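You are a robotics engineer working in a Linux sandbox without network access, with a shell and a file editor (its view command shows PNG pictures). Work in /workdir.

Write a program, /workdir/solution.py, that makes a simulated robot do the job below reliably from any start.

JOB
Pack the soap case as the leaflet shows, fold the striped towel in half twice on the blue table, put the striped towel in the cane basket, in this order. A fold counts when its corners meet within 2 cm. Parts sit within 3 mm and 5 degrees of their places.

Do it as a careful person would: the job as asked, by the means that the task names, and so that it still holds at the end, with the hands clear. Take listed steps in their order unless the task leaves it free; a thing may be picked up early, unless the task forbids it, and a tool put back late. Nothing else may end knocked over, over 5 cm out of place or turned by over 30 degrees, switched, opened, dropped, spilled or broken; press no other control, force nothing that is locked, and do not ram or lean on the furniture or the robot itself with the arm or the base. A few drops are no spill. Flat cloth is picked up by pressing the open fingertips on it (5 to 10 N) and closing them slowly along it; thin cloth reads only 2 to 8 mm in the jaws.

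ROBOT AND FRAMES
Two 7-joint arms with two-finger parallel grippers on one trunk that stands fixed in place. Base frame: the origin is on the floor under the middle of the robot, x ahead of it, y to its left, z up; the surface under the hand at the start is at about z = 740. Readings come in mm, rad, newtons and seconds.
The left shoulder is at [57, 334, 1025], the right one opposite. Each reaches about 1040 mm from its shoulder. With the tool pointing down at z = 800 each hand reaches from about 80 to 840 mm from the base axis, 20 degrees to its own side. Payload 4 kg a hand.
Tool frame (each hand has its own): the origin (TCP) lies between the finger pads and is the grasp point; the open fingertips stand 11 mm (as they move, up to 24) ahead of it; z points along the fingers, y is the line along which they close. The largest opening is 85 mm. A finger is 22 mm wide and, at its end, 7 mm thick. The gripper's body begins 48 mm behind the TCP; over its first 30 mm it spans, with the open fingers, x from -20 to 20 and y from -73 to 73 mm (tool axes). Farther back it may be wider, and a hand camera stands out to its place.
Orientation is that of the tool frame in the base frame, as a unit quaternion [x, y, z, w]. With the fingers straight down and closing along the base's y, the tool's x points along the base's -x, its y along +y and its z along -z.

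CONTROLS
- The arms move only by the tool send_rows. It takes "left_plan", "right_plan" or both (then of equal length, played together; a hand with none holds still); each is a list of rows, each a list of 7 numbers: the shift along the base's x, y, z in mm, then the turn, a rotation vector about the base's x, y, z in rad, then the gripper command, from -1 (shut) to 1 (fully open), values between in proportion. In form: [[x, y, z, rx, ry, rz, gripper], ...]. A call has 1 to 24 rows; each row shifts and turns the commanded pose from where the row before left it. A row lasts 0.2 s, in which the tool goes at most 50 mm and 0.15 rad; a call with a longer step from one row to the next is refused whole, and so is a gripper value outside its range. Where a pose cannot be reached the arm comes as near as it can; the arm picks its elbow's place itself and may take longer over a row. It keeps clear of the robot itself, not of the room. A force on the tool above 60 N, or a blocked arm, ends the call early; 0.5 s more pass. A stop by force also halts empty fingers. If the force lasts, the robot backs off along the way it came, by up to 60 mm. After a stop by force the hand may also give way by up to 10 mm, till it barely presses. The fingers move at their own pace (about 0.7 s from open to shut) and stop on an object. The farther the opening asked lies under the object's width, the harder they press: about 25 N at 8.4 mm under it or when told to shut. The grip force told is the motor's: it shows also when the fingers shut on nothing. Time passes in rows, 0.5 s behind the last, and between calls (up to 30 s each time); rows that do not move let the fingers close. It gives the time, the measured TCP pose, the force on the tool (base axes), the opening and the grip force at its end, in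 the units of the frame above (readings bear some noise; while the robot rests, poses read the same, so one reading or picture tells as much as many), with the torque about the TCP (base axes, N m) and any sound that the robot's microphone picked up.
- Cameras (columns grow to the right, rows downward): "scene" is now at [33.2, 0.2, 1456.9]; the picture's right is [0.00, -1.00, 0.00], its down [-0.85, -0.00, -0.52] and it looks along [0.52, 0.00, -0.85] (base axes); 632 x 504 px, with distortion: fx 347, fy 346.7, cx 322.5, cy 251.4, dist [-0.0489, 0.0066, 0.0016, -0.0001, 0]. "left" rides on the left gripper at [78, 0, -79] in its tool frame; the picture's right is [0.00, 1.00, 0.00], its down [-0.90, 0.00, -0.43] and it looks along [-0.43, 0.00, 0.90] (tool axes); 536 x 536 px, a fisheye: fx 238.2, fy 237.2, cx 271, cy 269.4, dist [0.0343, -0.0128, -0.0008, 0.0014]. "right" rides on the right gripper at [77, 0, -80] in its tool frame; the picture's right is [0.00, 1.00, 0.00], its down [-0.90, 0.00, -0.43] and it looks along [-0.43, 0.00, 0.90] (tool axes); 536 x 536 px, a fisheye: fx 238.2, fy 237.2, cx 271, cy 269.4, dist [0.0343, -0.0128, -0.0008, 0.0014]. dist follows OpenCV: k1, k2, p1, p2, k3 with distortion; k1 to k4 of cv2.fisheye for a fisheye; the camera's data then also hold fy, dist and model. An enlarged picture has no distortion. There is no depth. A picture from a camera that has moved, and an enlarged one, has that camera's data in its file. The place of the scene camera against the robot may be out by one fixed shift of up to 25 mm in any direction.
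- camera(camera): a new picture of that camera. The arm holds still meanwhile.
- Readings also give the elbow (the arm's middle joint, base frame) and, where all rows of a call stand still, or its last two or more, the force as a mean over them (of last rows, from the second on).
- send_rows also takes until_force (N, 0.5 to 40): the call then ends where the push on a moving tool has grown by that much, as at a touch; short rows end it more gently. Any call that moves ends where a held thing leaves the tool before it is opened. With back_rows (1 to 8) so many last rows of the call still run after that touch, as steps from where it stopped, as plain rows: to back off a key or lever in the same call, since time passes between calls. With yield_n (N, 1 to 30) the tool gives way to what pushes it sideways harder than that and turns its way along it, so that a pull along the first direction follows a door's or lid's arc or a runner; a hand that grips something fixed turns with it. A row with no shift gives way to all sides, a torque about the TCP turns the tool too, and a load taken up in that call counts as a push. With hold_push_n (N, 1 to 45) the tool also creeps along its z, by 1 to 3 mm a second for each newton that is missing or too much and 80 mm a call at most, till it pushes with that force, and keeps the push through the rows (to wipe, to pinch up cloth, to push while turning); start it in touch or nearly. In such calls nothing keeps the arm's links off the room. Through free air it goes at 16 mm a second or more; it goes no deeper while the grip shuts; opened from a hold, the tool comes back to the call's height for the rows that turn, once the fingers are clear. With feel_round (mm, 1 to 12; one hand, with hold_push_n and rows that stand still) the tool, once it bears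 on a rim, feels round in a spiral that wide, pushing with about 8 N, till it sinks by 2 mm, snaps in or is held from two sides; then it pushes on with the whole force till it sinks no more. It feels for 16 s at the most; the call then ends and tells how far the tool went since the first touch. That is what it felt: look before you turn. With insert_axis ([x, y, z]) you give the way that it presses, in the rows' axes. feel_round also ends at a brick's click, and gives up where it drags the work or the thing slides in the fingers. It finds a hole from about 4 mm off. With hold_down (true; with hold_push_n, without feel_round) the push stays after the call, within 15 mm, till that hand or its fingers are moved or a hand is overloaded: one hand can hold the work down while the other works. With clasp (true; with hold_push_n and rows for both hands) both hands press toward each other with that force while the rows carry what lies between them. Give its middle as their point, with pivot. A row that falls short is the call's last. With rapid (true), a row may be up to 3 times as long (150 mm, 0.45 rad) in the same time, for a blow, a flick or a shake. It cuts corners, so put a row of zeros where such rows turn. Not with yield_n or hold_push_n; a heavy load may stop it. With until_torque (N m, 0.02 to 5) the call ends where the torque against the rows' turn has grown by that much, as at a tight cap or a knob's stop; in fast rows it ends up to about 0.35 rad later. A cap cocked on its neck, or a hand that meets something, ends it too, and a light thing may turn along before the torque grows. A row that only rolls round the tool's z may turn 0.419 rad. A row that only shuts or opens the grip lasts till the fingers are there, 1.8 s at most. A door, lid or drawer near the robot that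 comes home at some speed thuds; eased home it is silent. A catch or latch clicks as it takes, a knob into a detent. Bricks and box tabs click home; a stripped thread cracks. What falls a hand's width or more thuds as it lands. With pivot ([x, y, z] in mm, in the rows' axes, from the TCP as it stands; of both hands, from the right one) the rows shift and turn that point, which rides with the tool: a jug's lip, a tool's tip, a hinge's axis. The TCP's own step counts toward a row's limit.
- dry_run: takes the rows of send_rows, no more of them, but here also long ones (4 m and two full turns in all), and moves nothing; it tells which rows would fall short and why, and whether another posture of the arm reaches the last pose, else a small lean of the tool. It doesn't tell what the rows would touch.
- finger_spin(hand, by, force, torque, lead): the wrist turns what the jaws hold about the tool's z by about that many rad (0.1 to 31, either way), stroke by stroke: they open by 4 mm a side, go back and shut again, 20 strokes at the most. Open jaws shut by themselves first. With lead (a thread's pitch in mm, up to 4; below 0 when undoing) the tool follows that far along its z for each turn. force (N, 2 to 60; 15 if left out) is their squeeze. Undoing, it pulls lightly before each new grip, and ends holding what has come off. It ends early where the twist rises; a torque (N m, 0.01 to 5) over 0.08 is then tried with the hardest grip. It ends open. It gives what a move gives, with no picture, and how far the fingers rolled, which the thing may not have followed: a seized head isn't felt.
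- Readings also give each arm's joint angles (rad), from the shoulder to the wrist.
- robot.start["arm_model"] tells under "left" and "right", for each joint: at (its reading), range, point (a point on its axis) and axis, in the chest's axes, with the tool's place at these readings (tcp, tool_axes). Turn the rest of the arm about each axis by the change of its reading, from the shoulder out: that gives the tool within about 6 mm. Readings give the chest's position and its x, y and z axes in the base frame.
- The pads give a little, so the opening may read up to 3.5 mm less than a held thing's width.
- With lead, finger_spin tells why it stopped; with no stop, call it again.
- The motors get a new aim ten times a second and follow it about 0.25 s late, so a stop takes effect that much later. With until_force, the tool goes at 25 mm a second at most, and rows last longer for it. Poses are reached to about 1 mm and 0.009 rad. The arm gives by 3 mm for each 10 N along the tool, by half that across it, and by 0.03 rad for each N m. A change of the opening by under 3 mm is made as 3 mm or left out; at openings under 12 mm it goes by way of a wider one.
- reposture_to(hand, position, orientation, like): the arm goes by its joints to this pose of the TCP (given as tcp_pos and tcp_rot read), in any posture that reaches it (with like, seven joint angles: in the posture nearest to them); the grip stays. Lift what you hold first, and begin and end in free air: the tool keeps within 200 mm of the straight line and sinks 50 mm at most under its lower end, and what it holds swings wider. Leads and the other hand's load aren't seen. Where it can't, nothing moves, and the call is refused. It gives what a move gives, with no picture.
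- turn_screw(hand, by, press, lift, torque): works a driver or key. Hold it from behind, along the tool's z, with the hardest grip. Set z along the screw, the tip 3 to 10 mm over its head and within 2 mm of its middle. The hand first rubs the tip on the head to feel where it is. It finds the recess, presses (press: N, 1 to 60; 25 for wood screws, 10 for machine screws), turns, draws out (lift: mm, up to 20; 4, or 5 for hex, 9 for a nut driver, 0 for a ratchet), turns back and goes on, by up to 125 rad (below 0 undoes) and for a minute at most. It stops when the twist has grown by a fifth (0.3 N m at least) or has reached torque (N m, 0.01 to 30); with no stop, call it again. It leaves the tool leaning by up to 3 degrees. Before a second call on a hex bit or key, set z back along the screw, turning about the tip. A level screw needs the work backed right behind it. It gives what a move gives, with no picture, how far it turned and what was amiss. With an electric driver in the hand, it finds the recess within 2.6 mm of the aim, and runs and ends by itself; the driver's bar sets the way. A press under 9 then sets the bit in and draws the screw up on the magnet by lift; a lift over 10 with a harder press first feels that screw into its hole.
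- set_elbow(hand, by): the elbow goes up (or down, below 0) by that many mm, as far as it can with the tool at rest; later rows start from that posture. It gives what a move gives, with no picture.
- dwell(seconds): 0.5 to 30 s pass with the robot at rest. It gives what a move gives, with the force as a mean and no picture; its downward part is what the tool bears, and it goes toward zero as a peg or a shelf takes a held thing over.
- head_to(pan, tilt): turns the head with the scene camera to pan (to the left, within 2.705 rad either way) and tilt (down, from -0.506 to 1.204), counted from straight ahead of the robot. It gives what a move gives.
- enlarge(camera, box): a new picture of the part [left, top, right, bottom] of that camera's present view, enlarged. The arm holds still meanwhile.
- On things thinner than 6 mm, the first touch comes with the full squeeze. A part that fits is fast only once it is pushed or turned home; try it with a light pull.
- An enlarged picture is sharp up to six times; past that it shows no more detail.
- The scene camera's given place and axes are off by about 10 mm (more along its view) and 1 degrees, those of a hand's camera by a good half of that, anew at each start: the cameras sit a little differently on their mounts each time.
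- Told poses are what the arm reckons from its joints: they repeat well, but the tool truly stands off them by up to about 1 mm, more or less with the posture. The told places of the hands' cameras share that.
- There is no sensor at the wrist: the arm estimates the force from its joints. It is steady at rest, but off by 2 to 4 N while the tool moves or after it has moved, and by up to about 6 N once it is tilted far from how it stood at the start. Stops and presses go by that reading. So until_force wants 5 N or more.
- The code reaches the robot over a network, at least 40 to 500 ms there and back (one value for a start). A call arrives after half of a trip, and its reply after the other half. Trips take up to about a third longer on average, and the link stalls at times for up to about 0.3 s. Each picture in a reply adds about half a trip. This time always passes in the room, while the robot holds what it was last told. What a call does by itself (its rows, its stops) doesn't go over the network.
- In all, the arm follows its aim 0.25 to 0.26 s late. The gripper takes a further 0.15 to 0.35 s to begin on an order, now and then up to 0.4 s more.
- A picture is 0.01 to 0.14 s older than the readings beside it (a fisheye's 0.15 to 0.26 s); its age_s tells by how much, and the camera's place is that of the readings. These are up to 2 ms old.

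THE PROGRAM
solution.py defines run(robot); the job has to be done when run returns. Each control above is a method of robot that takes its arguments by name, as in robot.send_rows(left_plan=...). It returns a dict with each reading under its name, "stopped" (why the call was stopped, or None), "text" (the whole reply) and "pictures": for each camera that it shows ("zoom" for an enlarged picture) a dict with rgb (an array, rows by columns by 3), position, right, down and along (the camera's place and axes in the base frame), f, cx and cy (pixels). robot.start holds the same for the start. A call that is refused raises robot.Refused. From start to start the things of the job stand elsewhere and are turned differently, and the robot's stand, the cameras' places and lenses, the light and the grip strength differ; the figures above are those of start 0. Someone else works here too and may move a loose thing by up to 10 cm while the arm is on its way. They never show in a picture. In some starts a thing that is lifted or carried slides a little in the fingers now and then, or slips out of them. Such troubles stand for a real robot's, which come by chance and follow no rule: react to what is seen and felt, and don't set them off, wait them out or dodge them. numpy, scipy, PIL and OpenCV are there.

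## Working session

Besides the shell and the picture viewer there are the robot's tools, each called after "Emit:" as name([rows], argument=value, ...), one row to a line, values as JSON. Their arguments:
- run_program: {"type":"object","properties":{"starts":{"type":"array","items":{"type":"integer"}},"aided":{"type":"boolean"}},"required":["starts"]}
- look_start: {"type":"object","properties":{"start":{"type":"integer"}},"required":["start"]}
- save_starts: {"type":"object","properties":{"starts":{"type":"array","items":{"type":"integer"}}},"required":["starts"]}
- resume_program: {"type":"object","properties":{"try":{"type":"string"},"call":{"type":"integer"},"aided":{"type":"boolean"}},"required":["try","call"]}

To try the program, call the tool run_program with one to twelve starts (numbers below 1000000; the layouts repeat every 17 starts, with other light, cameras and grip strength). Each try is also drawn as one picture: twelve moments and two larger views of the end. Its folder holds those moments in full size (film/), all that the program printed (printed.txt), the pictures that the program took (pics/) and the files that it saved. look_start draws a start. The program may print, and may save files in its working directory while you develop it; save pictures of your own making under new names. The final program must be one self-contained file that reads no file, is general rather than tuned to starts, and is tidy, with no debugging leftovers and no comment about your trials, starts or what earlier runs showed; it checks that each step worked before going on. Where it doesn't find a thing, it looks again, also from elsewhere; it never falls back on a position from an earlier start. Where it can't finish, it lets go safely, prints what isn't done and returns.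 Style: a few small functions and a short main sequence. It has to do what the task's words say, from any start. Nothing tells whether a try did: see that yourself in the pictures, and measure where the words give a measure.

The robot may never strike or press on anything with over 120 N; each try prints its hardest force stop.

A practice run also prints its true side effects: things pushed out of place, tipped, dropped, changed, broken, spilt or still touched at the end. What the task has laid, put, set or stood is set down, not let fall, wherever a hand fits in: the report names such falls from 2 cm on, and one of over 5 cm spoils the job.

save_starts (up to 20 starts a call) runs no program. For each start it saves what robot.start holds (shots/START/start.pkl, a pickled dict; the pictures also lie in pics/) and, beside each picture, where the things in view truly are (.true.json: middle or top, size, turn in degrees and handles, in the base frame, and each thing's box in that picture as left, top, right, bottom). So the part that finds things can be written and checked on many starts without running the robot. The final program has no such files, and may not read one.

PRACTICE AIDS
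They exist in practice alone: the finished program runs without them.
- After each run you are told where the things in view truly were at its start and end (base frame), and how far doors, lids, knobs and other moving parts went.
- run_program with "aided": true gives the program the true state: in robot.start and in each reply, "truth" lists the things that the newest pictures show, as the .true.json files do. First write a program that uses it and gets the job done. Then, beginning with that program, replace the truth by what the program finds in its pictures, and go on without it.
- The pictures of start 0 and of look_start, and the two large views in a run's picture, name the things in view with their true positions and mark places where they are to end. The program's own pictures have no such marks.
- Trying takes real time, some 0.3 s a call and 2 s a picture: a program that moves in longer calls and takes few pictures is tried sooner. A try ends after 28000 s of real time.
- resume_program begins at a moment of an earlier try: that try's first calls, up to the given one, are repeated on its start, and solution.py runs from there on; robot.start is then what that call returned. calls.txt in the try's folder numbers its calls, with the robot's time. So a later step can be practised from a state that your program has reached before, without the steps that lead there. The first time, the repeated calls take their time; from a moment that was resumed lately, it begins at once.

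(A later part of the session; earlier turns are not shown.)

```bash
cd /workdir && cat src/b_vision.py
```

```text
# ---------------------------------------------------------------- the things

# A part's frame lies in the middle of its underside, with x along its length. top is the height at which its footprint
# shows, span its width between the jaws and tips how high above its underside the fingers end.
Part = namedtuple('Part', 'name colour length width top span tips hull')
SOAP = solid(33, 52, 4, (0, 4), (1.2, 1.2), (4, 0), (30, 0), (32.8, 1.2), (34, 4))
CASE = Part('soap case', 'copper', 175, 79, 28, 0, 0, solid(175, 79, 0, (0, 0), (20.5, 0), (32, 3.5)))
LID = Part('lid', 'copper', 175, 79, 30, 79, 8, solid(175, 79, 0, (0, 0), (30, 0), (35, 6)))
STRAINER = Part('strainer', 'grey', 161, 65, 6, 4, 14, solid(161, 65, 0, (6, 0)))
LAUREL = Part('laurel soap', 'green', 33, 52, 28, 52, 23.5, SOAP)
ROSE = Part('rose soap', 'pink', 33, 52, 28, 52, 23.5, SOAP)
PUMICE = Part('pumice stone', 'grey', 40, 40, 26, 40, 16, solid(40, 40, 20, (0, 3), (8, 0), (26, 0), (34, 3.3)))
HENNA = Part('henna pot', 'gold', 30, 30, 33, 30, 17, solid(30, 30, 15, (0, 2.3), (2, 1.3), (27, 0), (32, 0), (35, 2)))
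TOWEL = Part('towel', 'cloth', 283, 401, 1, 0, 0, solid(283, 401, 0, (1, 0)))
STRIP = Part('towel folded once', 'cloth', 142, 408, 3, 0, 0, solid(142, 408, 0, (3, 0)))
PACKET = Part('towel folded twice', 'cloth', 200, 143, 6, 0, 0, solid(200, 143, 0, (6, 0)))
BASKET = Part('basket', 'cane', 290, 216, 38, 0, 0, solid(290, 216, 12, (38, 0)))
HOLES = np.array([(side * (11 + 9.8 * i), 11.16 * j, 6) for side in (1, -1) for i in range(7) for j in range(-2, 3)])

# The leaflet: each part, in order, with its place in the case.
LEAFLET = ((STRAINER, (0, 0, 4)), (LAUREL, (-61.5, 0, 10)), (ROSE, (-22, 0, 10)), (PUMICE, (25, 0, 10)),
           (HENNA, (63.3, 0, 10)), (LID, (0, 0, 22)))
RIM, STAMP_RADIUS = 32, 10

# Warmth and greenness (see chroma) of each material, counted from those of the table top.
COLOURS = {'table': (0, 0), 'grey': (.48, -.02), 'copper': (1.2, -.08), 'green': (.82, .2), 'pink': (.68, -.22),
           'gold': (1.34, .22), 'teal': (-.7, .3), 'red': (1.2, -.42), 'bleached': (.42, -.14)}
CANE, CREAM = (.9, .05), .5
COLOUR_SPREAD = (.2, .08)


# ---------------------------------------------------------------- seeing

Cloth = namedtuple('Cloth', 'frame size edges')


def chroma(rgb):
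    """Warmth and greenness of each pixel; neither depends on how brightly it is lit."""
    r, g, b = np.moveaxis(np.log(np.maximum(rgb, 0) + 8), -1, 0)
    return np.stack([r - b, g - (r + b) / 2], -1)


class View:
    """A picture with its camera. mount corrects the told place of the camera, table is the table's colour in it."""

    def __init__(self, picture, mount=np.zeros(6), table=None):
        self.rgb = np.asarray(picture['rgb'], np.float32)
        u, _, vt = np.linalg.svd(np.array([picture['right'], picture['down'], picture['along']]).T)
        self.told = pose(picture['position'], u @ vt)
        self.frame = nudge(self.told, mount)
        self.focal = np.array([picture['f'], picture.get('fy', picture['f'])])
        self.centre = np.array([picture['cx'], picture['cy']])
        self.fisheye = picture.get('model') == 'fisheye'
        self.dist = np.array(picture.get('dist', [0] * 5), float)
        self.white = max(190, .96 * np.percentile(self.rgb[..., 0], 99.5))
        self.table = self.table_colour() if table is None else table

    def table_colour(self):
        colours = chroma(cv2.blur(self.rgb, (5, 5)))[self.rgb.min(-1) > 30]
        warmth = colours[:, 0]
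        return np.median(colours[warmth < np.percentile(warmth, 3) + .12], 0)

    def project(self, points, frame=None):
        frame = self.frame if frame is None else frame
        x, y, z = np.moveaxis((np.asarray(points, float) - frame[:3, 3]) @ frame[:3, :3], -1, 0)
        if self.fisheye:
            radius = np.maximum(np.hypot(x, y), 1e-9)
            angle = np.arctan2(radius, z)
            scale = angle * np.polyval([*self.dist[::-1], 1], angle ** 2) / radius
            return np.stack([x * scale, y * scale], -1) * self.focal + self.centre
        x, y = x / np.maximum(z, 1), y / np.maximum(z, 1)
        k1, k2, p1, p2, k3 = self.dist
        r2 = np.minimum(x * x + y * y, 3)
        scale = np.polyval([k3, k2, k1, 1], r2)
        return np.stack([x * scale + 2 * p1 * x * y + p2 * (r2 + 2 * x * x),
                         y * scale + p1 * (r2 + 2 * y * y) + 2 * p2 * x * y], -1) * self.focal + self.centre

    def sample(self, points):
        """The picture's colours at a 2-d array of points; black where they are out of view."""
        pixels = self.project(points).astype(np.float32)
        return cv2.remap(self.rgb, pixels[..., 0], pixels[..., 1], cv2.INTER_CUBIC)

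    def share(self, rgb):
        """For each material, how surely each pixel shows it."""
        colours = chroma(rgb) - self.table
        fits = {name: np.exp(-(((colours - c) / COLOUR_SPREAD) ** 2).sum(-1) / 2) for name, c in COLOURS.items()}
        fits['pink'] += 2 * fits.pop('bleached') * (rgb[..., 0] > 215)
        fits['gold'] += fits.pop('teal')
        total = sum(fits.values()) + .02
        fits['glare'] = total * (rgb[..., :2].min(-1) > 190)
        fits['cloth'] = (fits['grey'] + fits['pink'] + fits['red']) * (rgb[..., 0] > 60)
        fits['cane'] = total * np.exp(-(((colours - CANE) / COLOUR_SPREAD) ** 2).sum(-1) / 2)
        return {name: (fit / total * (rgb.max(-1) > 18)).astype(np.float32) for name, fit in fits.items()}

    def contrast(self, rgb):
        """Zero on the table, in shade or not, and above zero on everything that lies on it."""
        return abs((rgb[..., 0] + 8) * np.exp(-self.table[0]) - (rgb[..., 2] + 8))

    def cast(self, points, height=0.0):
        """Where the rays through these points meet a level plane."""
        rays = np.asarray(points) - self.frame[:3, 3]
        return self.frame[:3, 3] + rays * ((TABLE + height - self.frame[2, 3]) / rays[..., 2:])


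def grid(frame, half_x, half_y, step):
    """Points in a frame's xy plane; rows run along its x."""
    x, y = np.meshgrid(np.arange(-half_x, half_x + 1e-6, step), np.arange(-half_y, half_y + 1e-6, step), indexing='ij')
    return apply(frame, np.stack([x, y, 0 * x], -1))


def silhouette(view, hull, frame):
    """Points of a convex model that form its outline in the view, and the outline's outward directions on the table."""
    hull = np.array(hull, float)
    shadow = view.cast(apply(frame, hull))
    order = cv2.convexHull(np.float32(shadow[:, :2]), returnPoints=False).ravel()
    corners, sides = hull[order], np.roll(shadow[order], -1, 0) - shadow[order]
    lengths = np.linalg.norm(sides, axis=1)
    places = np.interp((np.arange(160) + .5) / 160 * lengths.sum(), np.r_[0, lengths.cumsum()], np.arange(len(order) + 1))
    side = places.astype(int)
    points = corners[side] + (places - side)[:, None] * (np.roll(corners, -1, 0) - corners)[side]
    return points, np.cross(sides[side] / lengths[side, None], Z)


def spot(view, part, around, reach):
    """The pose within reach of a point where the part's outline suits the colours best, or None."""
    step = 2 if part.width < 100 else 4
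    half = step * int((np.hypot(part.length, part.width) / 2 + 32) / step)
    points = grid(standing(around, 0, part.top), reach + half, reach + half, step)
    share = view.share(view.sample(points))
    own = share[part.colour]
    if part in (CASE, LID, STRAINER, HENNA):
        own = np.maximum(own, share['glare'] * np.clip(cv2.blur(own, (17, 17)) * 20, 0, 1))
    extra = 0 * own
    if part.colour == 'copper':
        knob = np.clip(cv2.blur(share['gold'], (21, 21)) * 7, 0, 1)
        extra = (knob - 1 if part is LID else -knob) * .6
        own = own + share['gold']
    best = (.95 if part is STRAINER else .75, None)
    for yaw in np.arange(0, np.pi, np.pi / 30) if part.length != part.width else [0]:
        edge, normals = (a[::4] for a in silhouette(view, part.hull, standing(around, yaw)))
        edge = view.cast(apply(standing(around, yaw), edge), part.top)
        outside = (grid(standing(around, 0), half, half, step) @ normals.T - (edge * normals).sum(1)).max(-1)
        inner = (outside < -1) & (outside > (-8 if part is CASE else -99))
        ring = (outside > 2) & (outside < 12)
        inner, ring = (np.float32(m / m.sum()) for m in (inner, ring))
        score = cv2.filter2D(own, -1, inner - ring / 2) + cv2.filter2D(share['table'], -1, (ring - inner) / 2) + extra
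        score[np.abs(points[..., :2] - around[:2]).max(-1) > reach] = 0
        index = np.unravel_index(score.argmax(), score.shape)
        if score[index] > best[0]:
            best = score[index], standing(points[index], wrap(yaw, np.pi))
    spot.score = best[0]; best[1] is None or margin('spot ' + part.name, best[0])  # dev
    return best[1]


def peak(curves):
    """Place and height of each row's maximum, between samples."""
    rows, index = np.arange(len(curves)), curves[:, 1:-1].argmax(1) + 1
    a, b, c = (curves[rows, index + k] for k in (-1, 0, 1))
    return index + np.clip((a - c) / np.minimum(2 * (a - 2 * b + c), -1e-9), -1, 1), b


def varied(frame, free, values):
    step = np.zeros(6)
    step[list(free)] = values
    return nudge(frame, step)


def trace(view, part, frame, free=(0, 1, 5), searches=(8, 4, 2, 1.5), shown=None, on_table=True):
    """Fit the part's outline to the picture's edges. Gives the pose and the share of the outline that was met.

    free lists the steps of nudge() that may change; shown picks the model points that nothing hides."""
    free = [k for k in free if k != 5 or part.length != part.width]
    scale = np.array([1 if k < 3 else .02 for k in free])
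    for search in searches:
        points, normals = silhouette(view, part.hull, frame)
        if shown:
            points, normals = points[shown(points)], normals[shown(points)]
        start = view.cast(apply(frame, points))
        offsets = np.arange(-search - 1, search + 1.01, .25)
        colours = cv2.GaussianBlur(view.sample(start[:, None] + normals[:, None] * offsets[:, None]), (9, 1), 2)
        edges = -np.gradient(view.contrast(colours), axis=1) if on_table else np.linalg.norm(np.gradient(colours, axis=1), axis=2)
        index, strength = peak(edges)
        found, usual = offsets[0] + index * .25, max(np.median(strength), .3)
        weight = np.clip(strength / usual, 0, 1) * (abs(found) < search + .5)

        def moved(x):
            return ((view.cast(apply(varied(frame, free, x), points)) - start) * normals).sum(1)

        if search > 5:
            shifts = np.zeros((len(offsets[::4]) ** 2, len(free) + 1))
            shifts[:, :2] = grid(np.eye(4), search + 1, search + 1, 1).reshape(-1, 3)[:, :2]
            slopes = np.array([moved(unit) for unit in np.eye(len(free))])
            columns = np.clip((shifts[:, :-1] @ slopes - offsets[0]) / .25 + .5, 0, len(offsets) - 1).astype(int)
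            best = shifts[np.tanh(edges[np.arange(len(points)), columns] / usual).sum(1).argmax(), :-1]
        else:
            best = least_squares(lambda x: np.r_[(moved(x) - found) * weight, x / scale * .05], 0 * scale,
                                 loss='cauchy', f_scale=search / 4, x_scale=scale).x
        met, frame = np.mean((abs(moved(best) - found) < 1) & (weight > .3)), varied(frame, free, best)
    return frame, met


def by_colour(view, part, place):
    """The pose near this one at which the part's colour fills its outline best."""
    shifts, fits = grid(np.eye(4), 10, 10, 1).reshape(-1, 1, 3), []
    for yaw in np.linspace(-.3, .3, 7):
        frame = place @ pose(rotation=turn(Z * yaw))
        points, normals = (a[::4] for a in silhouette(view, part.hull, frame))
        shares = [view.share(view.sample(apply(frame, points) + shifts + normals * out))[part.colour] for out in range(-3, 4)]
        score = (sum(shares[:3]) - sum(shares[4:])).mean(1)
        fits.append((score.max(), pose(shifts[score.argmax(), 0]) @ frame))
    return max(fits, key=lambda fit: fit[0])[1]


def by_circles(view, part, place):
    """The pose near this one at which both edges round the top of a round part show best."""
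    shifts, score = grid(np.eye(4), 10, 10, .5).reshape(-1, 1, 3), 0
    spokes = np.array([turn(Z * angle) @ X for angle in np.arange(96) * np.pi / 48])
    for radius, _, height in part.hull[-72::36]:
        inner, outer = (view.sample(apply(place, shifts + spokes * (radius + out) + Z * height)) for out in (-.7, .7))
        steps = gaussian_filter1d(np.log((inner.clip(0) + 8) / (outer.clip(0) + 8)), 3, axis=1, mode='wrap')
        score = score + np.sqrt(np.linalg.norm(steps, axis=2)).mean(1)
    return place @ pose(shifts[score.argmax(), 0])


def stamp_shows(view, frame):
    """Whether the ring that is stamped on a soap's top shows on the face that is up."""
    patch = np.log(np.maximum(view.sample(grid(raised(frame, 34), 15, 15, .2)).sum(-1), 0) + 24)
    relief = abs(cv2.GaussianBlur(patch, (0, 0), 1.5) - cv2.GaussianBlur(patch, (0, 0), 3))
    off = abs(np.linalg.norm(grid(np.eye(4), 12.6, 12.6, .2), axis=-1) - STAMP_RADIUS)
    ring, beside = (cv2.matchTemplate(relief, np.float32(m / m.sum()), cv2.TM_CCORR) for m in (off < .5, abs(off - 1.8) < .5))
    log('   stamp %.1f' % np.max(ring / (beside + 1e-4)))  # dev
    return np.max(ring / (beside + 1e-4)) > 1.9


def strainer_on_edge(view):
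    """The frame of the T that the strainer shows when it stands on its edge, with y along its handle, or None."""
    points = grid(standing(view.frame[:3, 3], 0, 58), 250, 250, 2)
    share = view.share(view.sample(points))
    metal, table, best = np.maximum(share['grey'], share['glare'] - share['table']), share['table'], (.57, None)
    patches = [(metal, (0, 20), (1.6, 9))]
    for side in (1, -1):
        patches += [(metal, (40 * side, 0), (36, 2)), (table, (18 * side, 20), (11, 10)), (table, (40 * side, -22), (36, 14))]
    for yaw in np.arange(0, 2 * np.pi, .04):
        local, score = grid(pose(rotation=turn(-Z * yaw)), 80, 80, 2)[..., :2], 1
        for material, middle, half in patches:
            mask = np.float32(np.all(abs(local - middle) < half, -1))
            score = np.minimum(score, cv2.filter2D(material, -1, mask / mask.sum(), borderType=cv2.BORDER_CONSTANT))
        if score.max() > best[0]:
            best = score.max(), standing(points.reshape(-1, 3)[score.argmax()], yaw)
    strainer_on_edge.score = best[0]; best[1] is None or log('   T %.2f' % best[0], best[1][:2, 3])  # dev
    return best[1]


def find_holes(view, frame, search=4.0):
    """Model points and pixels of the strainer's holes that show near where this pose has them."""
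    offsets = grid(np.eye(4), 7, 7, .5)
    model, pixels = [], []
    for hole in HOLES:
        patch = np.log(np.maximum(view.sample(apply(frame, hole + offsets)).mean(-1), 0) + 8)
        dark = cv2.GaussianBlur(patch, (0, 0), 4) - cv2.GaussianBlur(patch, (0, 0), 2)
        i, j = np.unravel_index(np.where(abs(offsets).max(-1) <= search, dark, -1).argmax(), dark.shape)
        (u, v), _ = peak(np.array([dark[i - 1:i + 2, j], dark[i, j - 1:j + 2]]))
        if dark[i, j] > .04 and abs(offsets[i, j]).max() < search:
            model.append(hole)
            pixels.append(view.project(apply(frame, hole + offsets[i, j] + [(u - 1) / 2, (v - 1) / 2, 0])))
    return np.array(model).reshape(-1, 3), np.array(pixels).reshape(-1, 2)


def fit_holes(view, frame, free=(0, 1, 2, 3, 4, 5)):
    """The strainer's pose from its holes, with the holes that agree; None if too few do."""
    for search in (4.5, 2.5):
        model, pixels = find_holes(view, frame, search)
        if len(model) < 18:
            return None

        fit = least_squares(lambda x: (view.project(apply(varied(frame, free, x), model)) - pixels).ravel(),
                            np.zeros(len(free)), loss='cauchy', f_scale=search / 5, x_scale='jac')
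        frame, good = varied(frame, free, fit.x), np.linalg.norm(fit.fun.reshape(-1, 2), axis=1) < 1
    return (frame, model[good], pixels[good]) if good.sum() >= 18 else None


def fit_mount(sightings):
    """How the camera truly sits on its hand, from (view, pose, holes, pixels) of the resting strainer."""
    first = sightings[0][1]
    yaw = heading(first[:, 0])

    def misfit(x):
        errors = []
        for view, frame, model, pixels in sightings:
            same_way = standing(x[6:8], x[8] + np.pi * (frame[:3, 0] @ first[:3, 0] < 0))
            errors.append(view.project(apply(same_way, model), nudge(view.told, x[:6])) - pixels)
        return np.concatenate(errors).ravel()

    fit = least_squares(misfit, np.r_[np.zeros(6), first[:2, 3], yaw], x_scale='jac')
    fit_mount.x = fit.x  # dev
    return fit.x[:6], np.sqrt(np.mean(fit.fun ** 2))



def cloth_edge(view, point, way, search=25):
    """Where cloth gives way to table on the line that runs outward through this point; None if not near it."""
    offsets = np.arange(-search - 4, search + 4.1, .5)
    rgb = view.sample(point + offsets[:, None] * way + np.arange(-6, 7, 2)[:, None, None] * np.cross(Z, way))
    has_colour = (rgb.max(-1) > 20) & (rgb[..., 0] < view.white)
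    warmth = np.where(has_colour, np.minimum(chroma(rgb)[..., 0] - view.table[0], CREAM), CREAM).mean(0)
    slope = -np.gradient(cv2.GaussianBlur(warmth[None], (13, 1), 2), axis=1)
    index = peak(slope[:, 8:-8])[0][0] + 8
    inside, outside = warmth[int(index) - 7], warmth[int(index) + 7]
    margin('edge step', inside - outside); margin('edge inside', inside)  # dev
    return point + way * (offsets[0] + index / 2) if inside - outside > .15 and inside > CREAM / 2 else None


def fit_cloth(view, shape, frame):
    """Fit a slightly skew rectangle to the cloth's edges near its corners. None if too few of them show."""
    halves = np.array([shape.length, shape.width]) / 2
    for search in (30, 16):
        edges = []
        for axis, side, end, back in product((0, 1), (1, -1), (1, -1), (18, 36)):
            local = np.r_[np.where(np.arange(2) == axis, side * halves, end * (halves - back)), shape.top]
            edges.append((axis, side, cloth_edge(view, apply(frame, local), side * frame[:3, axis], search)))
        edges = [edge for edge in edges if edge[2] is not None]
        if len(edges) < 12:
            return None

        def misfit(x):
            inverse = np.array([[1, 0, 0], [x[5], 1, 0]]) @ np.linalg.inv(varied(frame, (0, 1, 5), x[:3]))[:3]
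            return [side * inverse[axis] @ [*point, 1] - x[3 + axis] for axis, side, point in edges]

        x = least_squares(misfit, np.r_[0, 0, 0, halves, 0], loss='soft_l1', f_scale=2, x_scale='jac').x
        frame, halves = varied(frame, (0, 1, 5), x[:3]), x[3:5]
    return Cloth(frame, 2 * halves, edges)


def unmoved(view, cloth, search):
    """Whether the cloth's edges, as far as they show, are still within search mm of where they were measured."""
    axes = [axis for axis, side, point in cloth.edges
            if cloth_edge(view, point, side * cloth.frame[:3, axis], search) is not None]
    min(axes.count(0), axes.count(1)) < len(cloth.edges) / 5 and log('   unmoved', axes.count(0), axes.count(1))  # dev
    return min(axes.count(0), axes.count(1)) >= 2


def stripe_near(view, point, way, width=2):
    """The middle of the red stripe of this width that crosses the line through this point along way, or None."""
    offsets = np.arange(-18 - width, 18 + width, .5)
    points = point + offsets[:, None] * way + np.arange(-2, 3)[:, None, None] * np.cross(Z, way)
    redness = -chroma(view.sample(points))[..., 1].mean(0, keepdims=True)
    index, height = peak(gaussian_filter1d(redness, width) - np.median(redness))
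    margin('stripe %d' % width, height[0])  # dev
    return point + way * (offsets[0] + index[0] / 2) if height[0] > .028 else None
```

```bash
cd /workdir && cat src/d_case.py
```

```text
# ---------------------------------------------------------------- the soap case

SURVEY_POINTS = ((580, 300), (560, 450), (500, 150), (680, 330))
ASIDE = ((0, 0, 0), (0, 0, 0), (-45, 30, 10), (20, -55, 10), (-45, -45, 30), (30, 55, 30), (0, 0, 0))  # out of a lamp's glare
ROLL_YAW = 1.7  # the wrist has room to lean the hand far over at this yaw


def above(frame):
    return camera_over(frame[:3, 3], 210, np.pi / 2)


def measure(view, part, around, reach):
    """The pose of a part that stands within reach of a point, or None."""
    frame = spot(view, part, around, reach)
    if frame is None:
        return None
    frame, met = trace(view, part, frame)
    margin('measure ' + part.name, met)  # dev
    if part is STRAINER:
        return (fit_holes(view, frame, (0, 1, 5)) or [frame])[0] if strainer_holes(view, frame) else None
    if part.length == part.width and .35 < met <= .5:  # a sheen on the table weakens the contrast in colour
        return frame if trace(view, part, frame, searches=(2, 1.5), on_table=False)[1] > .65 else None
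    return frame if met > .5 else None


def strainer_holes(view, frame):
    """The best fit of the strainer's holes, though a camera that is not yet calibrated may misjudge its distance."""
    fits = []
    for nearer in (0, .07, -.07):
        start = trace(view, STRAINER, pose((view.frame - frame)[:3, 3] * nearer) @ frame)[0]
        fits.append(fit_holes(view, trace(view, STRAINER, start, range(6), (5, 3, 1.5))[0]))
        if fits[-1] and len(fits[-1][1]) > .9 * len(HOLES):
            break
    return max(filter(None, fits), key=lambda fit: len(fit[1]), default=None)


def survey(rig, known, needed):
    """Look over the parts from high up, from one place after another till the needed one shows."""
    rig.rise(LEFT)
    for point in SURVEY_POINTS:
        rig.go(LEFT, camera_over(point, 390, np.pi / 2), settle=2)
        view = rig.look()
        seen = {part.name: spot(view, part, at(view.frame[:3, 3]), 300) for part in (CASE, *(part for part, _ in LEAFLET))}
        known.update({name: frame for name, frame in seen.items() if frame is not None})
        if seen[needed.name] is not None:
            return
    raise Trouble(f'the {needed.name} is not to be seen')


def locate(rig, known, part, vantage):
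    """Measure a part from the tool pose that vantage gives for it, following it if it is no longer where it was."""
    for aside in ASIDE:
        if part.name not in known:
            survey(rig, known, part)
        before = known.pop(part.name)
        rig.go(LEFT, pose(aside) @ vantage(before), settle=2)
        view = rig.look()
        frame = measure(view, part, before[:3, 3], 30)
        if frame is None:
            frame = measure(view, part, before[:3, 3], 130)
        if frame is not None:
            known[part.name] = frame
            if apart(frame, before) < 20 and abs(wrap(heading(frame[:, 0]) - heading(before[:, 0]), np.pi)) < .25:
                return frame, view
    raise Trouble(f'the {part.name} could not be measured')


def calibrate(rig, known):
    """Find how the left camera sits on its hand by looking at the strainer's holes from three sides."""
    for _ in range(4):
        sightings = []
        for yaw, shift, height in ((1.6, (40, -30, 0), 200), (4.4, (0, 0, 0), 175), (3.0, (-10, 50, 0), 220)):
            frame, view = locate(rig, known, STRAINER, lambda f: camera_over(f[:3, 3] + shift, height, yaw))
            holes = strainer_holes(view, frame)
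            sightings += [(view, *holes)] if holes else []
        if len(sightings) == 3:
            mount, error = fit_mount(sightings)
            margin('mount', error)  # dev
            if error < .45:
                rig.mount[LEFT] = mount
                known.clear()
                return
    raise Trouble("the hand's camera could not be calibrated")


def room_for_fingers(known, part, centre, yaw):
    """The least gap between the other parts and the open fingers round this one, if it stood at centre."""
    tips = [centre + turn(Z * yaw) @ (x, side * (part.span / 2 + 14), 0) for x in (-11, 11) for side in (1, -1)]
    gaps = [100]
    for other in (CASE, *(p for p, _ in LEAFLET)):
        if other is not part and other.name in known:
            local = abs(apply(np.linalg.inv(known[other.name]), tips))
            gaps.append(np.maximum(local[:, 0] - other.length / 2, local[:, 1] - other.width / 2).min())
    return min(gaps)


def grasp_pose(known, part, frame):
    """Where the tool takes a part. Far out it leans, which keeps the camera off the leaflet."""
    if part.length == part.width:
        yaws = np.arange(.4, 3, .2)
    else:
        across = heading(frame[:, 0]) + np.pi / 2 * (part is STRAINER)
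        yaws = [yaw for yaw in across % np.pi + np.array([0, np.pi]) if .2 < yaw < 5.6]
    far = frame[0, 3] > 680
    liked = np.pi if part is STRAINER else 1.0 if far else 1.8
    yaw = min(yaws, key=lambda a: abs(a - liked) - min(room_for_fingers(known, part, frame[:3, 3], a), 25) / 5)
    pitch = .25 * (far and np.cos(yaw) < -.6 and part is not LID)
    rotation = in_reach(LEFT, pose(at(frame[:3, 3], 45), lean(down(yaw)[:, 0], pitch) @ down(yaw)))[:3, :3]
    tips = frame[:3, 3] + Z * (part.tips + 11 * abs(rotation[2, 0]))
    return pose(tips - rotation[:, 2] * tips_ahead(part.span), rotation)


def holds(rig, part):
    return max(part.span - 5, .7) < rig.opening(LEFT) < part.span + 3


def squared(held, part):
    """The pose in the hand once the jaws have centred the part and squared it to their pads."""
    up = held[:3, 2] * (1, 0, 1) / np.hypot(held[0, 2], held[2, 2])
    axes = (Y, np.cross(up, Y), up) if part is STRAINER else (np.cross(-Y, up), -Y, up)
    return pose(held[:3, 3] * (1, 0, 1), np.array(axes).T)


def grip(rig, part, frame, grasp):
    """Come down round a part and shut the jaws. Gives its pose in the tool's frame."""
    rig.asked[LEFT] = min(85, max(part.span + 13, 30))
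    rig.go(LEFT, raised(grasp, CLEAR - part.tips), raised(grasp, 44 - part.tips), step=35, settle=0)
    if rig.feel(LEFT, grasp) > 3:
        raise Trouble(f'the fingers met something on the way to the {part.name}')
    rig.jaws(0, LEFT, rows=4)
    log('   grip', rig.opening(LEFT), rig.state['left_grip_force'], (rig.tool(LEFT) - grasp)[:3, 3].round(1))  # dev
    if not holds(rig, part):
        raise Trouble(f'the {part.name} is not in the jaws')
    return squared(np.linalg.inv(rig.tool(LEFT)) @ frame, part)


def let_go(rig):
    rig.jaws(np.clip(rig.opening(LEFT) + 8, 20, 85), LEFT)
    rig.rise(LEFT, CLEAR + 45)


def seen_in_hand(rig, view, part, held):
    """The part's pose in the hand as the picture shows it, for it may have slid."""
    def shown(points):
        return points[:, 0] > 25 if part is LID else (abs(points[:, 0]) > 11) | (points[:, 2] < part.tips - 10)

    tool = rig.tool(LEFT)
    if not holds(rig, part):
        raise Trouble(f'the {part.name} has slipped out')
    if part is STRAINER:
        holes = fit_holes(view, tool @ held)
        seen, met = (holes[0], 1) if holes else (None, 0)
    else:
        seen, met = trace(view, part, tool @ held, (0,), shown=shown, on_table=False)
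    inhand(rig, part, tool @ held, tool @ held if seen is None else seen, met)  # dev
    margin('inhand ' + part.name, met)  # dev
    if met < .2:
        raise Trouble(f'the {part.name} lies askew in the jaws')
    return np.linalg.inv(tool) @ seen


def case_axes(frame):
    """The case's frame with x toward the robot's right, as on the leaflet."""
    return frame if frame[1, 0] < 0 else frame @ pose(rotation=turn(Z * np.pi))


def by_holes(view, case):
    """The case's pose made finer by the holes of the strainer in it, if enough of them show."""
    holes = fit_holes(view, raised(case, 4), (0, 1, 5))
    return raised(holes[0], -4) if holes and apart(holes[0], case) < 2 else case


def find_case(rig, known, vantage, filled):
    """The case's pose and the picture it came from."""
    before = known.get(CASE.name)  # dev
    case, view = locate(rig, known, CASE, vantage)
    if filled:
        case = by_holes(view, case)
    else:
        case = trace(rig.closer(view, apply(case, CASE.hull)), CASE, case, searches=(1.5, 1))[0]
    known[CASE.name] = case_axes(case)
    note(rig, 'case', CASE, case, before)  # dev
    return known[CASE.name], view


def tool_for(place, held):
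    """The tool pose that puts a held part in its place; of the two ways round, the one that suits the wrist."""
    ways = [place @ pose(rotation=turn(Z * half)) @ np.linalg.inv(held) for half in (0, np.pi)]
    return min(ways, key=lambda tool: abs(hand_yaw(LEFT, tool) - 2.4))


def aim(rig, known, part, held):
    """Bring the held part near the case and look at both. Gives the case's pose and the pose in the hand."""
    def vantage(case):
        rotation = tool_for(case, held)[:3, :3]
        shift, height = (5, 180) if part is LID else (-15, 210)
        return pose(at(case[:3, 3] + flat(rotation[:, 0]) * shift, height) - rotation @ CAMERA, rotation)

    if part is not LID:
        case, view = find_case(rig, known, vantage, part is not STRAINER)
        return case, seen_in_hand(rig, view, part, held)
    case = known[CASE.name]
    rig.go(LEFT, vantage(case), settle=2)
    view, side = rig.look(), rig.tool(LEFT)[:3, 0] @ case[:3, 0]
    seen, met = trace(view, CASE, case, shown=lambda points: points[:, 0] * side > 30)
    log('   case under lid', (seen - case)[:2, 3].round(1), round(met, 2))  # dev
    margin('under lid met', met); margin('under lid apart', apart(seen, case))  # dev
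    if met < .6 or apart(seen, case) > 2:
        raise Trouble('the soap case has moved')
    return case, seen_in_hand(rig, view, part, held)


def close_case(rig, place, held):
    """Hook one corner of the held lid over the case's rim, push the case into line with it and lower the rest."""
    near = np.sign(place[:3, :2].T @ (SHOULDER[LEFT] - place[:3, 3]))

    def lid(outward, height, tilt):
        step = np.r_[near * outward, height, -near[1] * tilt / 38, near[0] * tilt / 85, 0]
        return tool_for(nudge(place, step), held)

    rig.rise(LEFT, lid(0, 14, 0)[2, 3] - TABLE)
    rig.go(LEFT, lid(2.6, CLEAR - 22, 0), lid(2.6, 26, 4), step=30, settle=0)
    rig.feel(LEFT, lid(2.6, 4, 4), step=3)
    rim = 10 + (rig.tool(LEFT) - lid(2.6, 10, 4))[2, 3]
    log('   rim %.1f' % rim, (rig.tool(LEFT) - lid(2.6, 10, 4))[:2, 3].round(1), sound(rig))  # dev
    margin('rim', rim)  # dev
    if not holds(rig, LID) or not 6 < rim < 17:
        raise Trouble("the lid does not meet the case's rim")
    path = [lid(2.6, rim + 2, 4), lid(-2.5, rim + 2, 4), lid(-3.5, rim - 3, 1.8), lid(-4, rim - 7, 0)]
    rig.play(rig.plan({LEFT: path}, 1.5, 0), until_force=15)
    rig.feel(LEFT, lid(-4, rim - 18, 0), step=1.5, force=10)
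    log('   sunk %.1f' % (rig.tool(LEFT) - lid(-4, rim, 0))[2, 3], (rig.tool(LEFT) - lid(-4, rim, 0))[:2, 3].round(1))  # dev
    margin('sunk', (rig.tool(LEFT) - lid(-4, rim, 0))[2, 3])  # dev
    if not -14 < (rig.tool(LEFT) - lid(-4, rim, 0))[2, 3] < -7.5:
        raise Trouble('the lid does not go over the rim')
    return pose(place[:3, :2] @ near * -3.5)


def insert(rig, part, place, held):
    """Lower the held part into its place, trying a little to each side if it meets the rim."""
    goal, depth = tool_for(place, held), TABLE + RIM - place[2, 3]
    rig.go(LEFT, raised(goal, depth + CLEAR - RIM), raised(goal, depth + 18), step=30, settle=0)
    for shift in ((0, 0), (1, 0), (-1, 0), (0, 1), (0, -1), (1, 1), (-1, -1), (1, -1), (-1, 1)):
        target = pose(place[:3, :2] @ shift * .8) @ goal
        rig.go(LEFT, raised(target, depth + 4), step=10, settle=0)
        missing = rig.feel(LEFT, raised(target, -1), step=3) - 1
        log('   down', shift, 'missing %.1f' % missing, (rig.tool(LEFT) - target)[:2, 3].round(1), sound(rig))  # dev
        if not holds(rig, part):
            return
        if missing < depth / 2:
            rig.feel(LEFT, raised(target, -8), step=1.5, force=6)
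            return
    raise Trouble(f'the {part.name} does not go in')


def put_back(rig, part, grasp):
    """Set what the hand may still hold down where it was taken."""
    if holds(rig, part):
        rig.rise(LEFT, grasp[2, 3] - TABLE + CLEAR)
        rig.go(LEFT, raised(grasp, CLEAR), raised(grasp, 20), step=30, settle=0)
        rig.feel(LEFT, raised(grasp, -3))
    let_go(rig)


def move_part(rig, known, part, put):
    """Take a part from the table and let go of it after put, which is given its pose in the hand, has set it down."""
    rig.asked[LEFT] = min(85, max(part.span + 13, 30))
    frame, _ = locate(rig, known, part, lambda f: raised(grasp_pose(known, part, f), CLEAR + 5 - part.tips))
    note(rig, 'pick', part, frame)  # dev
    grasp = grasp_pose(known, part, frame)
    try:
        held = grip(rig, part, frame, grasp)
        rig.go(LEFT, raised(grasp, 12), raised(grasp, CLEAR), step=20, settle=0)
        put(held)
    except Trouble:
        put_back(rig, part, grasp)
        raise
    let_go(rig)


def set_in_case(rig, known, part, where, held):
    case, held = aim(rig, known, part, held)
    if part is LID:
        known[CASE.name] = close_case(rig, case @ pose(where), held) @ case
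    else:
        insert(rig, part, case @ pose(where), held)


def tip_over(rig, known, soap, held):
    """Set the held soap on an edge at a free place, tipped past its balance, so that it settles on its next face."""
    point = max(grid(standing((590, 330), 0), 120, 70, 20).reshape(-1, 3),
                key=lambda p: min(room_for_fingers(known, soap, p + Y * y, yaw) for y in (0, 40) for yaw in (0, ROLL_YAW)))
    known[soap.name] = standing(point, ROLL_YAW + np.pi)
    tipped = pose(at(point, 17), lean(down(ROLL_YAW)[:, 0], 1.0) @ known[soap.name][:3, :3]) @ pose(-Z * 17)
    goal = tipped @ np.linalg.inv(held)
    rig.go(LEFT, raised(known[soap.name] @ np.linalg.inv(held), CLEAR), raised(goal, CLEAR), raised(goal, 25), step=30)
    missing = rig.feel(LEFT, goal, step=3)
    log('   tip at', point[:2], 'missing %.1f' % missing)  # dev
    if missing > 14:
        raise Trouble(f'the {soap.name} met something on its way down')


def turn_stamp_up(rig, known, soap):
    """Roll a soap that has fallen over, a quarter turn at a time, till its stamp is on top."""
    for aside in ASIDE:
        frame, view = locate(rig, known, soap, lambda f: pose(aside) @ above(f))
        if stamp_shows(rig.closer(view, apply(frame, soap.hull)), frame):
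            return
        move_part(rig, known, soap, lambda held: tip_over(rig, known, soap, held))
    raise Trouble(f"the {soap.name}'s stamp does not come to the top")


def lay_strainer_flat(rig, known):
    """If the strainer stands on its edge, draw it by its handle out of the way of its fall and push it over."""
    def astride(*steps):
        rotation = down(1 + (heading(frame[:, 1]) - 1) % np.pi)
        rig.go(LEFT, *(fingertips(apply(frame, (0, y, 0)), height, rotation) for y, height in steps), step=15)

    rig.asked[LEFT] = 40
    rig.rise(LEFT)
    for point in SURVEY_POINTS:
        rig.go(LEFT, camera_over(point, 390, np.pi / 2), settle=2)
        frame = strainer_on_edge(rig.look())
        if frame is not None:
            astride((24, 110), (24, 38))
            rig.jaws(0, LEFT)
            astride((64, 39))
            rig.jaws(40, LEFT)
            astride((64, 48), (15, 48), (15, 110))
            known.pop(STRAINER.name, None)
            return


def found_in_case(view, part, case, where):
    """The pose of a part that stands at or near its place in the case, or None."""
    place = case @ pose(where)
    if part is STRAINER:
        return (fit_holes(view, place) or [None])[0]
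    holes = find_holes(view, raised(case, 4), 1.5)[0]
    log('   holes under', np.sum(np.linalg.norm((holes - where)[:, :2], axis=1) < 16))  # dev
    if np.sum(np.linalg.norm((holes - where)[:, :2], axis=1) < 16) > 5:
        return None
    if part.length == part.width:
        frame = by_circles(view, part, place)
        met = trace(view, part, frame, searches=(1,), on_table=False)[1]
    else:
        frame, met = trace(view, part, by_colour(view, part, place), searches=(1.5, 1), on_table=False)
    share = view.share(view.sample(grid(raised(frame, part.top), 9, 9, 2)))
    own = np.maximum(share[part.colour], share['glare']).mean()
    log('   top', round(met, 2), round(own, 2)); found_in_case.q = met, own  # dev
    margin('incase ' + part.name, met + own)  # dev
    return frame if met + own > 1.2 else None


def lid_on_case(view, place):
    """The lid's place and its pose, or None. If it lies level at the right height, it has centred the case under it."""
    frame, met = max((trace(view, LID, nudge(place, (0, 0, height, 0, pitch, 0)), (0, 1, 2, 4, 5), (5, 3, 1.5))
                      for height, pitch in ((0, 0), (5, .06), (5, -.06), (10, 0))), key=lambda fit: fit[1])
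    log('   lid', (np.linalg.inv(place) @ frame)[:3, 3].round(1), 'pitch %.1f met %.2f' % (np.degrees(frame[2, 0]), met))  # dev
    margin('lid met', met); margin('lid z', frame[2, 3] - place[2, 3]); margin('lid pitch', abs(frame[2, 0]))  # dev
    share = view.share(view.sample(grid(raised(place, 35), 75, 26, 2)))
    if met < .6 or np.maximum(share['copper'] + share['gold'], share['glare']).mean() < .62:
        return place, None
    return frame if -4 < frame[2, 3] - place[2, 3] < 2.8 and abs(frame[2, 0]) < .03 else place, frame


def inspect(rig, known, part, where):
    """Look straight down on the part's place. Gives that place and the part's pose, or None if it is not there."""
    for _ in range(3):
        before = known[CASE.name]
        rig.go(LEFT, camera_over(apply(before, where), 190, hand_yaw(LEFT, rig.tool(LEFT))), settle=2)
        view = rig.look()
        if part is LID:
            return lid_on_case(view, before @ pose(where))
        case, met = trace(view, CASE, before, searches=(3, 1.5))
        log('   case met', round(met, 2), round(apart(case, before), 1))  # dev
        margin('case met', met)  # dev
        if met > .55 and apart(case, before) < 2.5:
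            known[CASE.name] = case = by_holes(view, case)
            note(rig, 'case', CASE, case, before)  # dev
            return case @ pose(where), found_in_case(view, part, case, where)
        find_case(rig, known, above, part is not STRAINER)
    raise Trouble('the soap case does not stay in its place')


def misplaced(place, frame):
    """How far a part is from its place, as a share of what is allowed."""
    offset = np.linalg.inv(place) @ frame
    return max(np.linalg.norm(offset[:3, 3]) / 3, np.linalg.norm(Rotation.from_matrix(offset[:3, :3]).as_rotvec()) / .087)


def adjust(rig, part, frame, place):
    """Take a part that stands a little off in the case, with the fingertips above the rim, and set it right."""
    part = part._replace(tips=24) if part.span > 10 and part is not LID else part
    upright = pose(rotation=down(np.pi / 2 * (part is STRAINER))) @ pose(-Z * (part.tips + tips_ahead(part.span)))
    grasp = tool_for(frame, np.linalg.inv(upright))
    held = grip(rig, part, frame, grasp)
    if part is LID:
        close_case(rig, place, held)
    else:
        rig.go(LEFT, raised(grasp, 4), raised(tool_for(place, held), 4), step=4)
        rig.feel(LEFT, raised(tool_for(place, held), -3), step=1.5, force=6)
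    let_go(rig)


def pack(rig, known, part, where):
    """Get one part into its place, looking each time how it has come to stand."""
    place = frame = None
    for attempt in range(6):
        try:
            if frame is None:
                if attempt and part is STRAINER:
                    lay_strainer_flat(rig, known)
                if attempt and part in (LAUREL, ROSE):
                    turn_stamp_up(rig, known, part)
                move_part(rig, known, part, lambda held: set_in_case(rig, known, part, where, held))
            else:
                adjust(rig, part, frame, place)
        except Trouble as trouble:
            print(f'Trying again: {trouble}.')
            log('TROUBLE', trouble)  # dev
            let_go(rig)
            find_case(rig, known, above, part is not STRAINER)
        place, frame = inspect(rig, known, part, where)
        report(rig, part, place, frame); frame is None or margin('misplaced ' + part.name, misplaced(place, frame))  # dev
        if frame is not None and misplaced(place, frame) < .5 + .08 * attempt:
            known.pop(part.name, None)
            return
    raise Trouble(f'the {part.name} is not in its place')


def pack_case(rig):
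    known = {}
    calibrate(rig, known)
    survey(rig, known, CASE)
    for part, where in LEAFLET:
        pack(rig, known, part, where)
```

```bash
cd /workdir && cat dev/t42.py; echo ------; cat dev/t45.py; echo ------; cat dev/m18.py; echo -----; cat dev/final.sh dev/build.sh; ls; ls tries | tail -30
```

```text
exec(open('dev/t8.py').read().replace("exec(open('src/b_vision.py').read())","exec(open('src/b_vision.py').read().replace('(.5, None)','(.001, None)'))"))
log=lambda *a:None
from multiprocessing import Pool
def one(d):
    pos=[];neg=[]
    for k in pickle.load(open(d+'/data.pkl','rb')):
        t=k['truth'].get('soap strainer')
        if k['cam']!='left' or not t or k['pic']['position'][2]<1100: continue
        f=strainer_on_edge(getview(k)); s=round(float(strainer_on_edge.score),2)
        if t['tilt']>50: pos.append((s,(f[:2,3]-t['centre'][:2]).round().tolist(),round(float(heading(f[:,1])),2)))
        else: neg.append((s,d[5:]))
    return pos,neg
cv2.setNumThreads(0); T0=time.time()
R=Pool(4).map(one,['runs/080_start5920','runs/057_start4002']+sum((glob.glob('runs/%s_*'%r) for r in sys.argv[1:]),[]))
neg=sum((r[1] for r in R),[]); print(sum((r[0] for r in R),[]),sorted(neg)[-6:],len(neg),time.time()-T0)
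------
exec(open('dev/t8.py').read())
log=lambda *a:None
k=[k for k in load('083',5963) if k['tag'].startswith('lay_strainer')][1]; v=getview(k); t=k['truth']['soap strainer']
def parts(f):
    out=[]
    for m,mid,half in [('m',(0,20),(1.6,9))]+[p for s in (1,-1) for p in (('m',(40*s,0),(36,2)),('t',(18*s,20),(11,10)),('t',(40*s,-22),(36,14)))]:
        sh=v.share(v.sample(grid(nudge(f,(*mid,58,0,0,0)),half[0],half[1]-.5,1))); out.append((np.maximum(sh['grey'],sh['glare']-sh['table']) if m=='m' else sh['table']).mean())
    return np.round(out,2)
best=max((standing(np.array(t['centre'])+(x,y,0),np.radians(a)) for x in range(0,20,2) for y in range(-6,7,2) for a in (88,90,92,94,96)),key=lambda f:parts(f).min())
f=strainer_on_edge(v); print('true',best[:2,3],parts(best),'false',parts(f))
ims=[v.sample(grid(raised(g,58),110,60,.8)).transpose(1,0,2) for g in (best,f)]
save(ims+[np.repeat(v.share(im)['grey'][...,None]*255,3,2) for im in ims],'a1.png',4)
------
def stand_on_edge(rig, known):
    frame, _ = locate(rig, known, STRAINER, above); home = frame.copy()
    yaw = 1.6 + (heading(frame[:, 1]) - 1.6) % np.pi
    tips = at(frame[:3, 3], 26); R = in_reach(LEFT, pose(at(tips, 45), lean(down(yaw)[:, 0], -.5) @ down(yaw)))[:3, :3]
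    grasp = pose(tips - R[:, 2] * 24, R); grip(rig, STRAINER, frame, grasp)
    def gap(c):
        pts = grid(standing(c[0], c[1]), 50, 90, 10).reshape(-1, 3); g = [60]
        for o in (CASE, *(p for p, _ in LEAFLET)):
            if o is not STRAINER and o.name in known:
                l = abs(apply(np.linalg.inv(known[o.name]), pts)); g.append(np.maximum(l[:, 0] - o.length / 2, l[:, 1] - o.width / 2).min())
        return min(g)
    edge_y = TRUE['blue table']['top'][1] + 600 if 'blue table' in TRUE else 480
    p, a = max(product(grid(standing((590, 340), 0), 110, min(110, edge_y - 400), 15).reshape(-1, 3), (1.2, 1.7, 2.1)), key=gap)
    P = lambda pitch, h: fingertips(p, h, lean(down(a)[:, 0], pitch) @ down(a))
    rig.go(LEFT, raised(grasp, 70), P(0, 110), P(1.0, 100), P(1.0, 60), step=25); rig.feel(LEFT, P(1.0, 20), step=3); let_go(rig)
    rig.go(LEFT, camera_over(p, 390, np.pi / 2), settle=2); f = strainer_on_edge(rig.look()); t = TRUE['soap strainer']
    log('SETUP', t['centre'], t['tilt'], 'gap %.0f' % gap((p, a)))
    if f is not None and START % 3:
        y0 = 1 + (heading(f[:, 1]) - 1) % np.pi; g = fingertips(apply(f, (0, 24, 0)), 32, down(y0)); rig.asked[LEFT] = 40
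        rig.go(LEFT, raised(g, 80), g, step=20); rig.jaws(0, LEFT)
        goals = [standing(home[:3, 3] + X * 15, heading(home[:, 0]) + k * np.pi) for k in (0, 1)]
        goal = goals[int(np.argmax([(1, -1)[START % 3 - 1] * q[0, 1] for q in goals]))] @ np.linalg.inv(f) @ g
        rig.go(LEFT, raised(g, 60), raised(goal, 60), raised(goal, 12), step=20); rig.feel(LEFT, raised(goal, -3)); let_go(rig)
        t = truth(rig, 'soap strainer'); log('SETUP2', t['centre'], t['tilt'])
    known[STRAINER.name] = home
def main(robot):
    rig = Rig(robot); known = {}
    rig.ready(RIGHT, (420, -380, 1040)); rig.ready(LEFT, (520, 340, 1040))
    calibrate(rig, known); survey(rig, known, CASE)
    stand_on_edge(rig, known); log('GO', rig.state['time'])
    pack(rig, known, *LEAFLET[0]); log('PACKED', rig.state['time'])
def run(robot): dev_run(robot, main)
-----
#!/bin/bash
cd /workdir; cat src/[a-z]_*.py | grep -v '# dev$' | python3 -c "
import re,sys
print(re.sub(r'\n{4,}','\n\n\n',sys.stdin.read()).strip())" > solution.py; python3 -c "exec(open('solution.py').read())"; wc solution.py
#!/bin/bash
# dev build: sources + dev tools + given files (the last one defines main/run)
cd /workdir; cat src/[a-z]_*.py dev/devtools.py dev/tw2.py $@ > solution.py; python3 -c "exec(open('solution.py').read())"
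dev
my
pics
runs
shots
solution.py
src
start0ls: cannot access 'tries': No such file or directory
```

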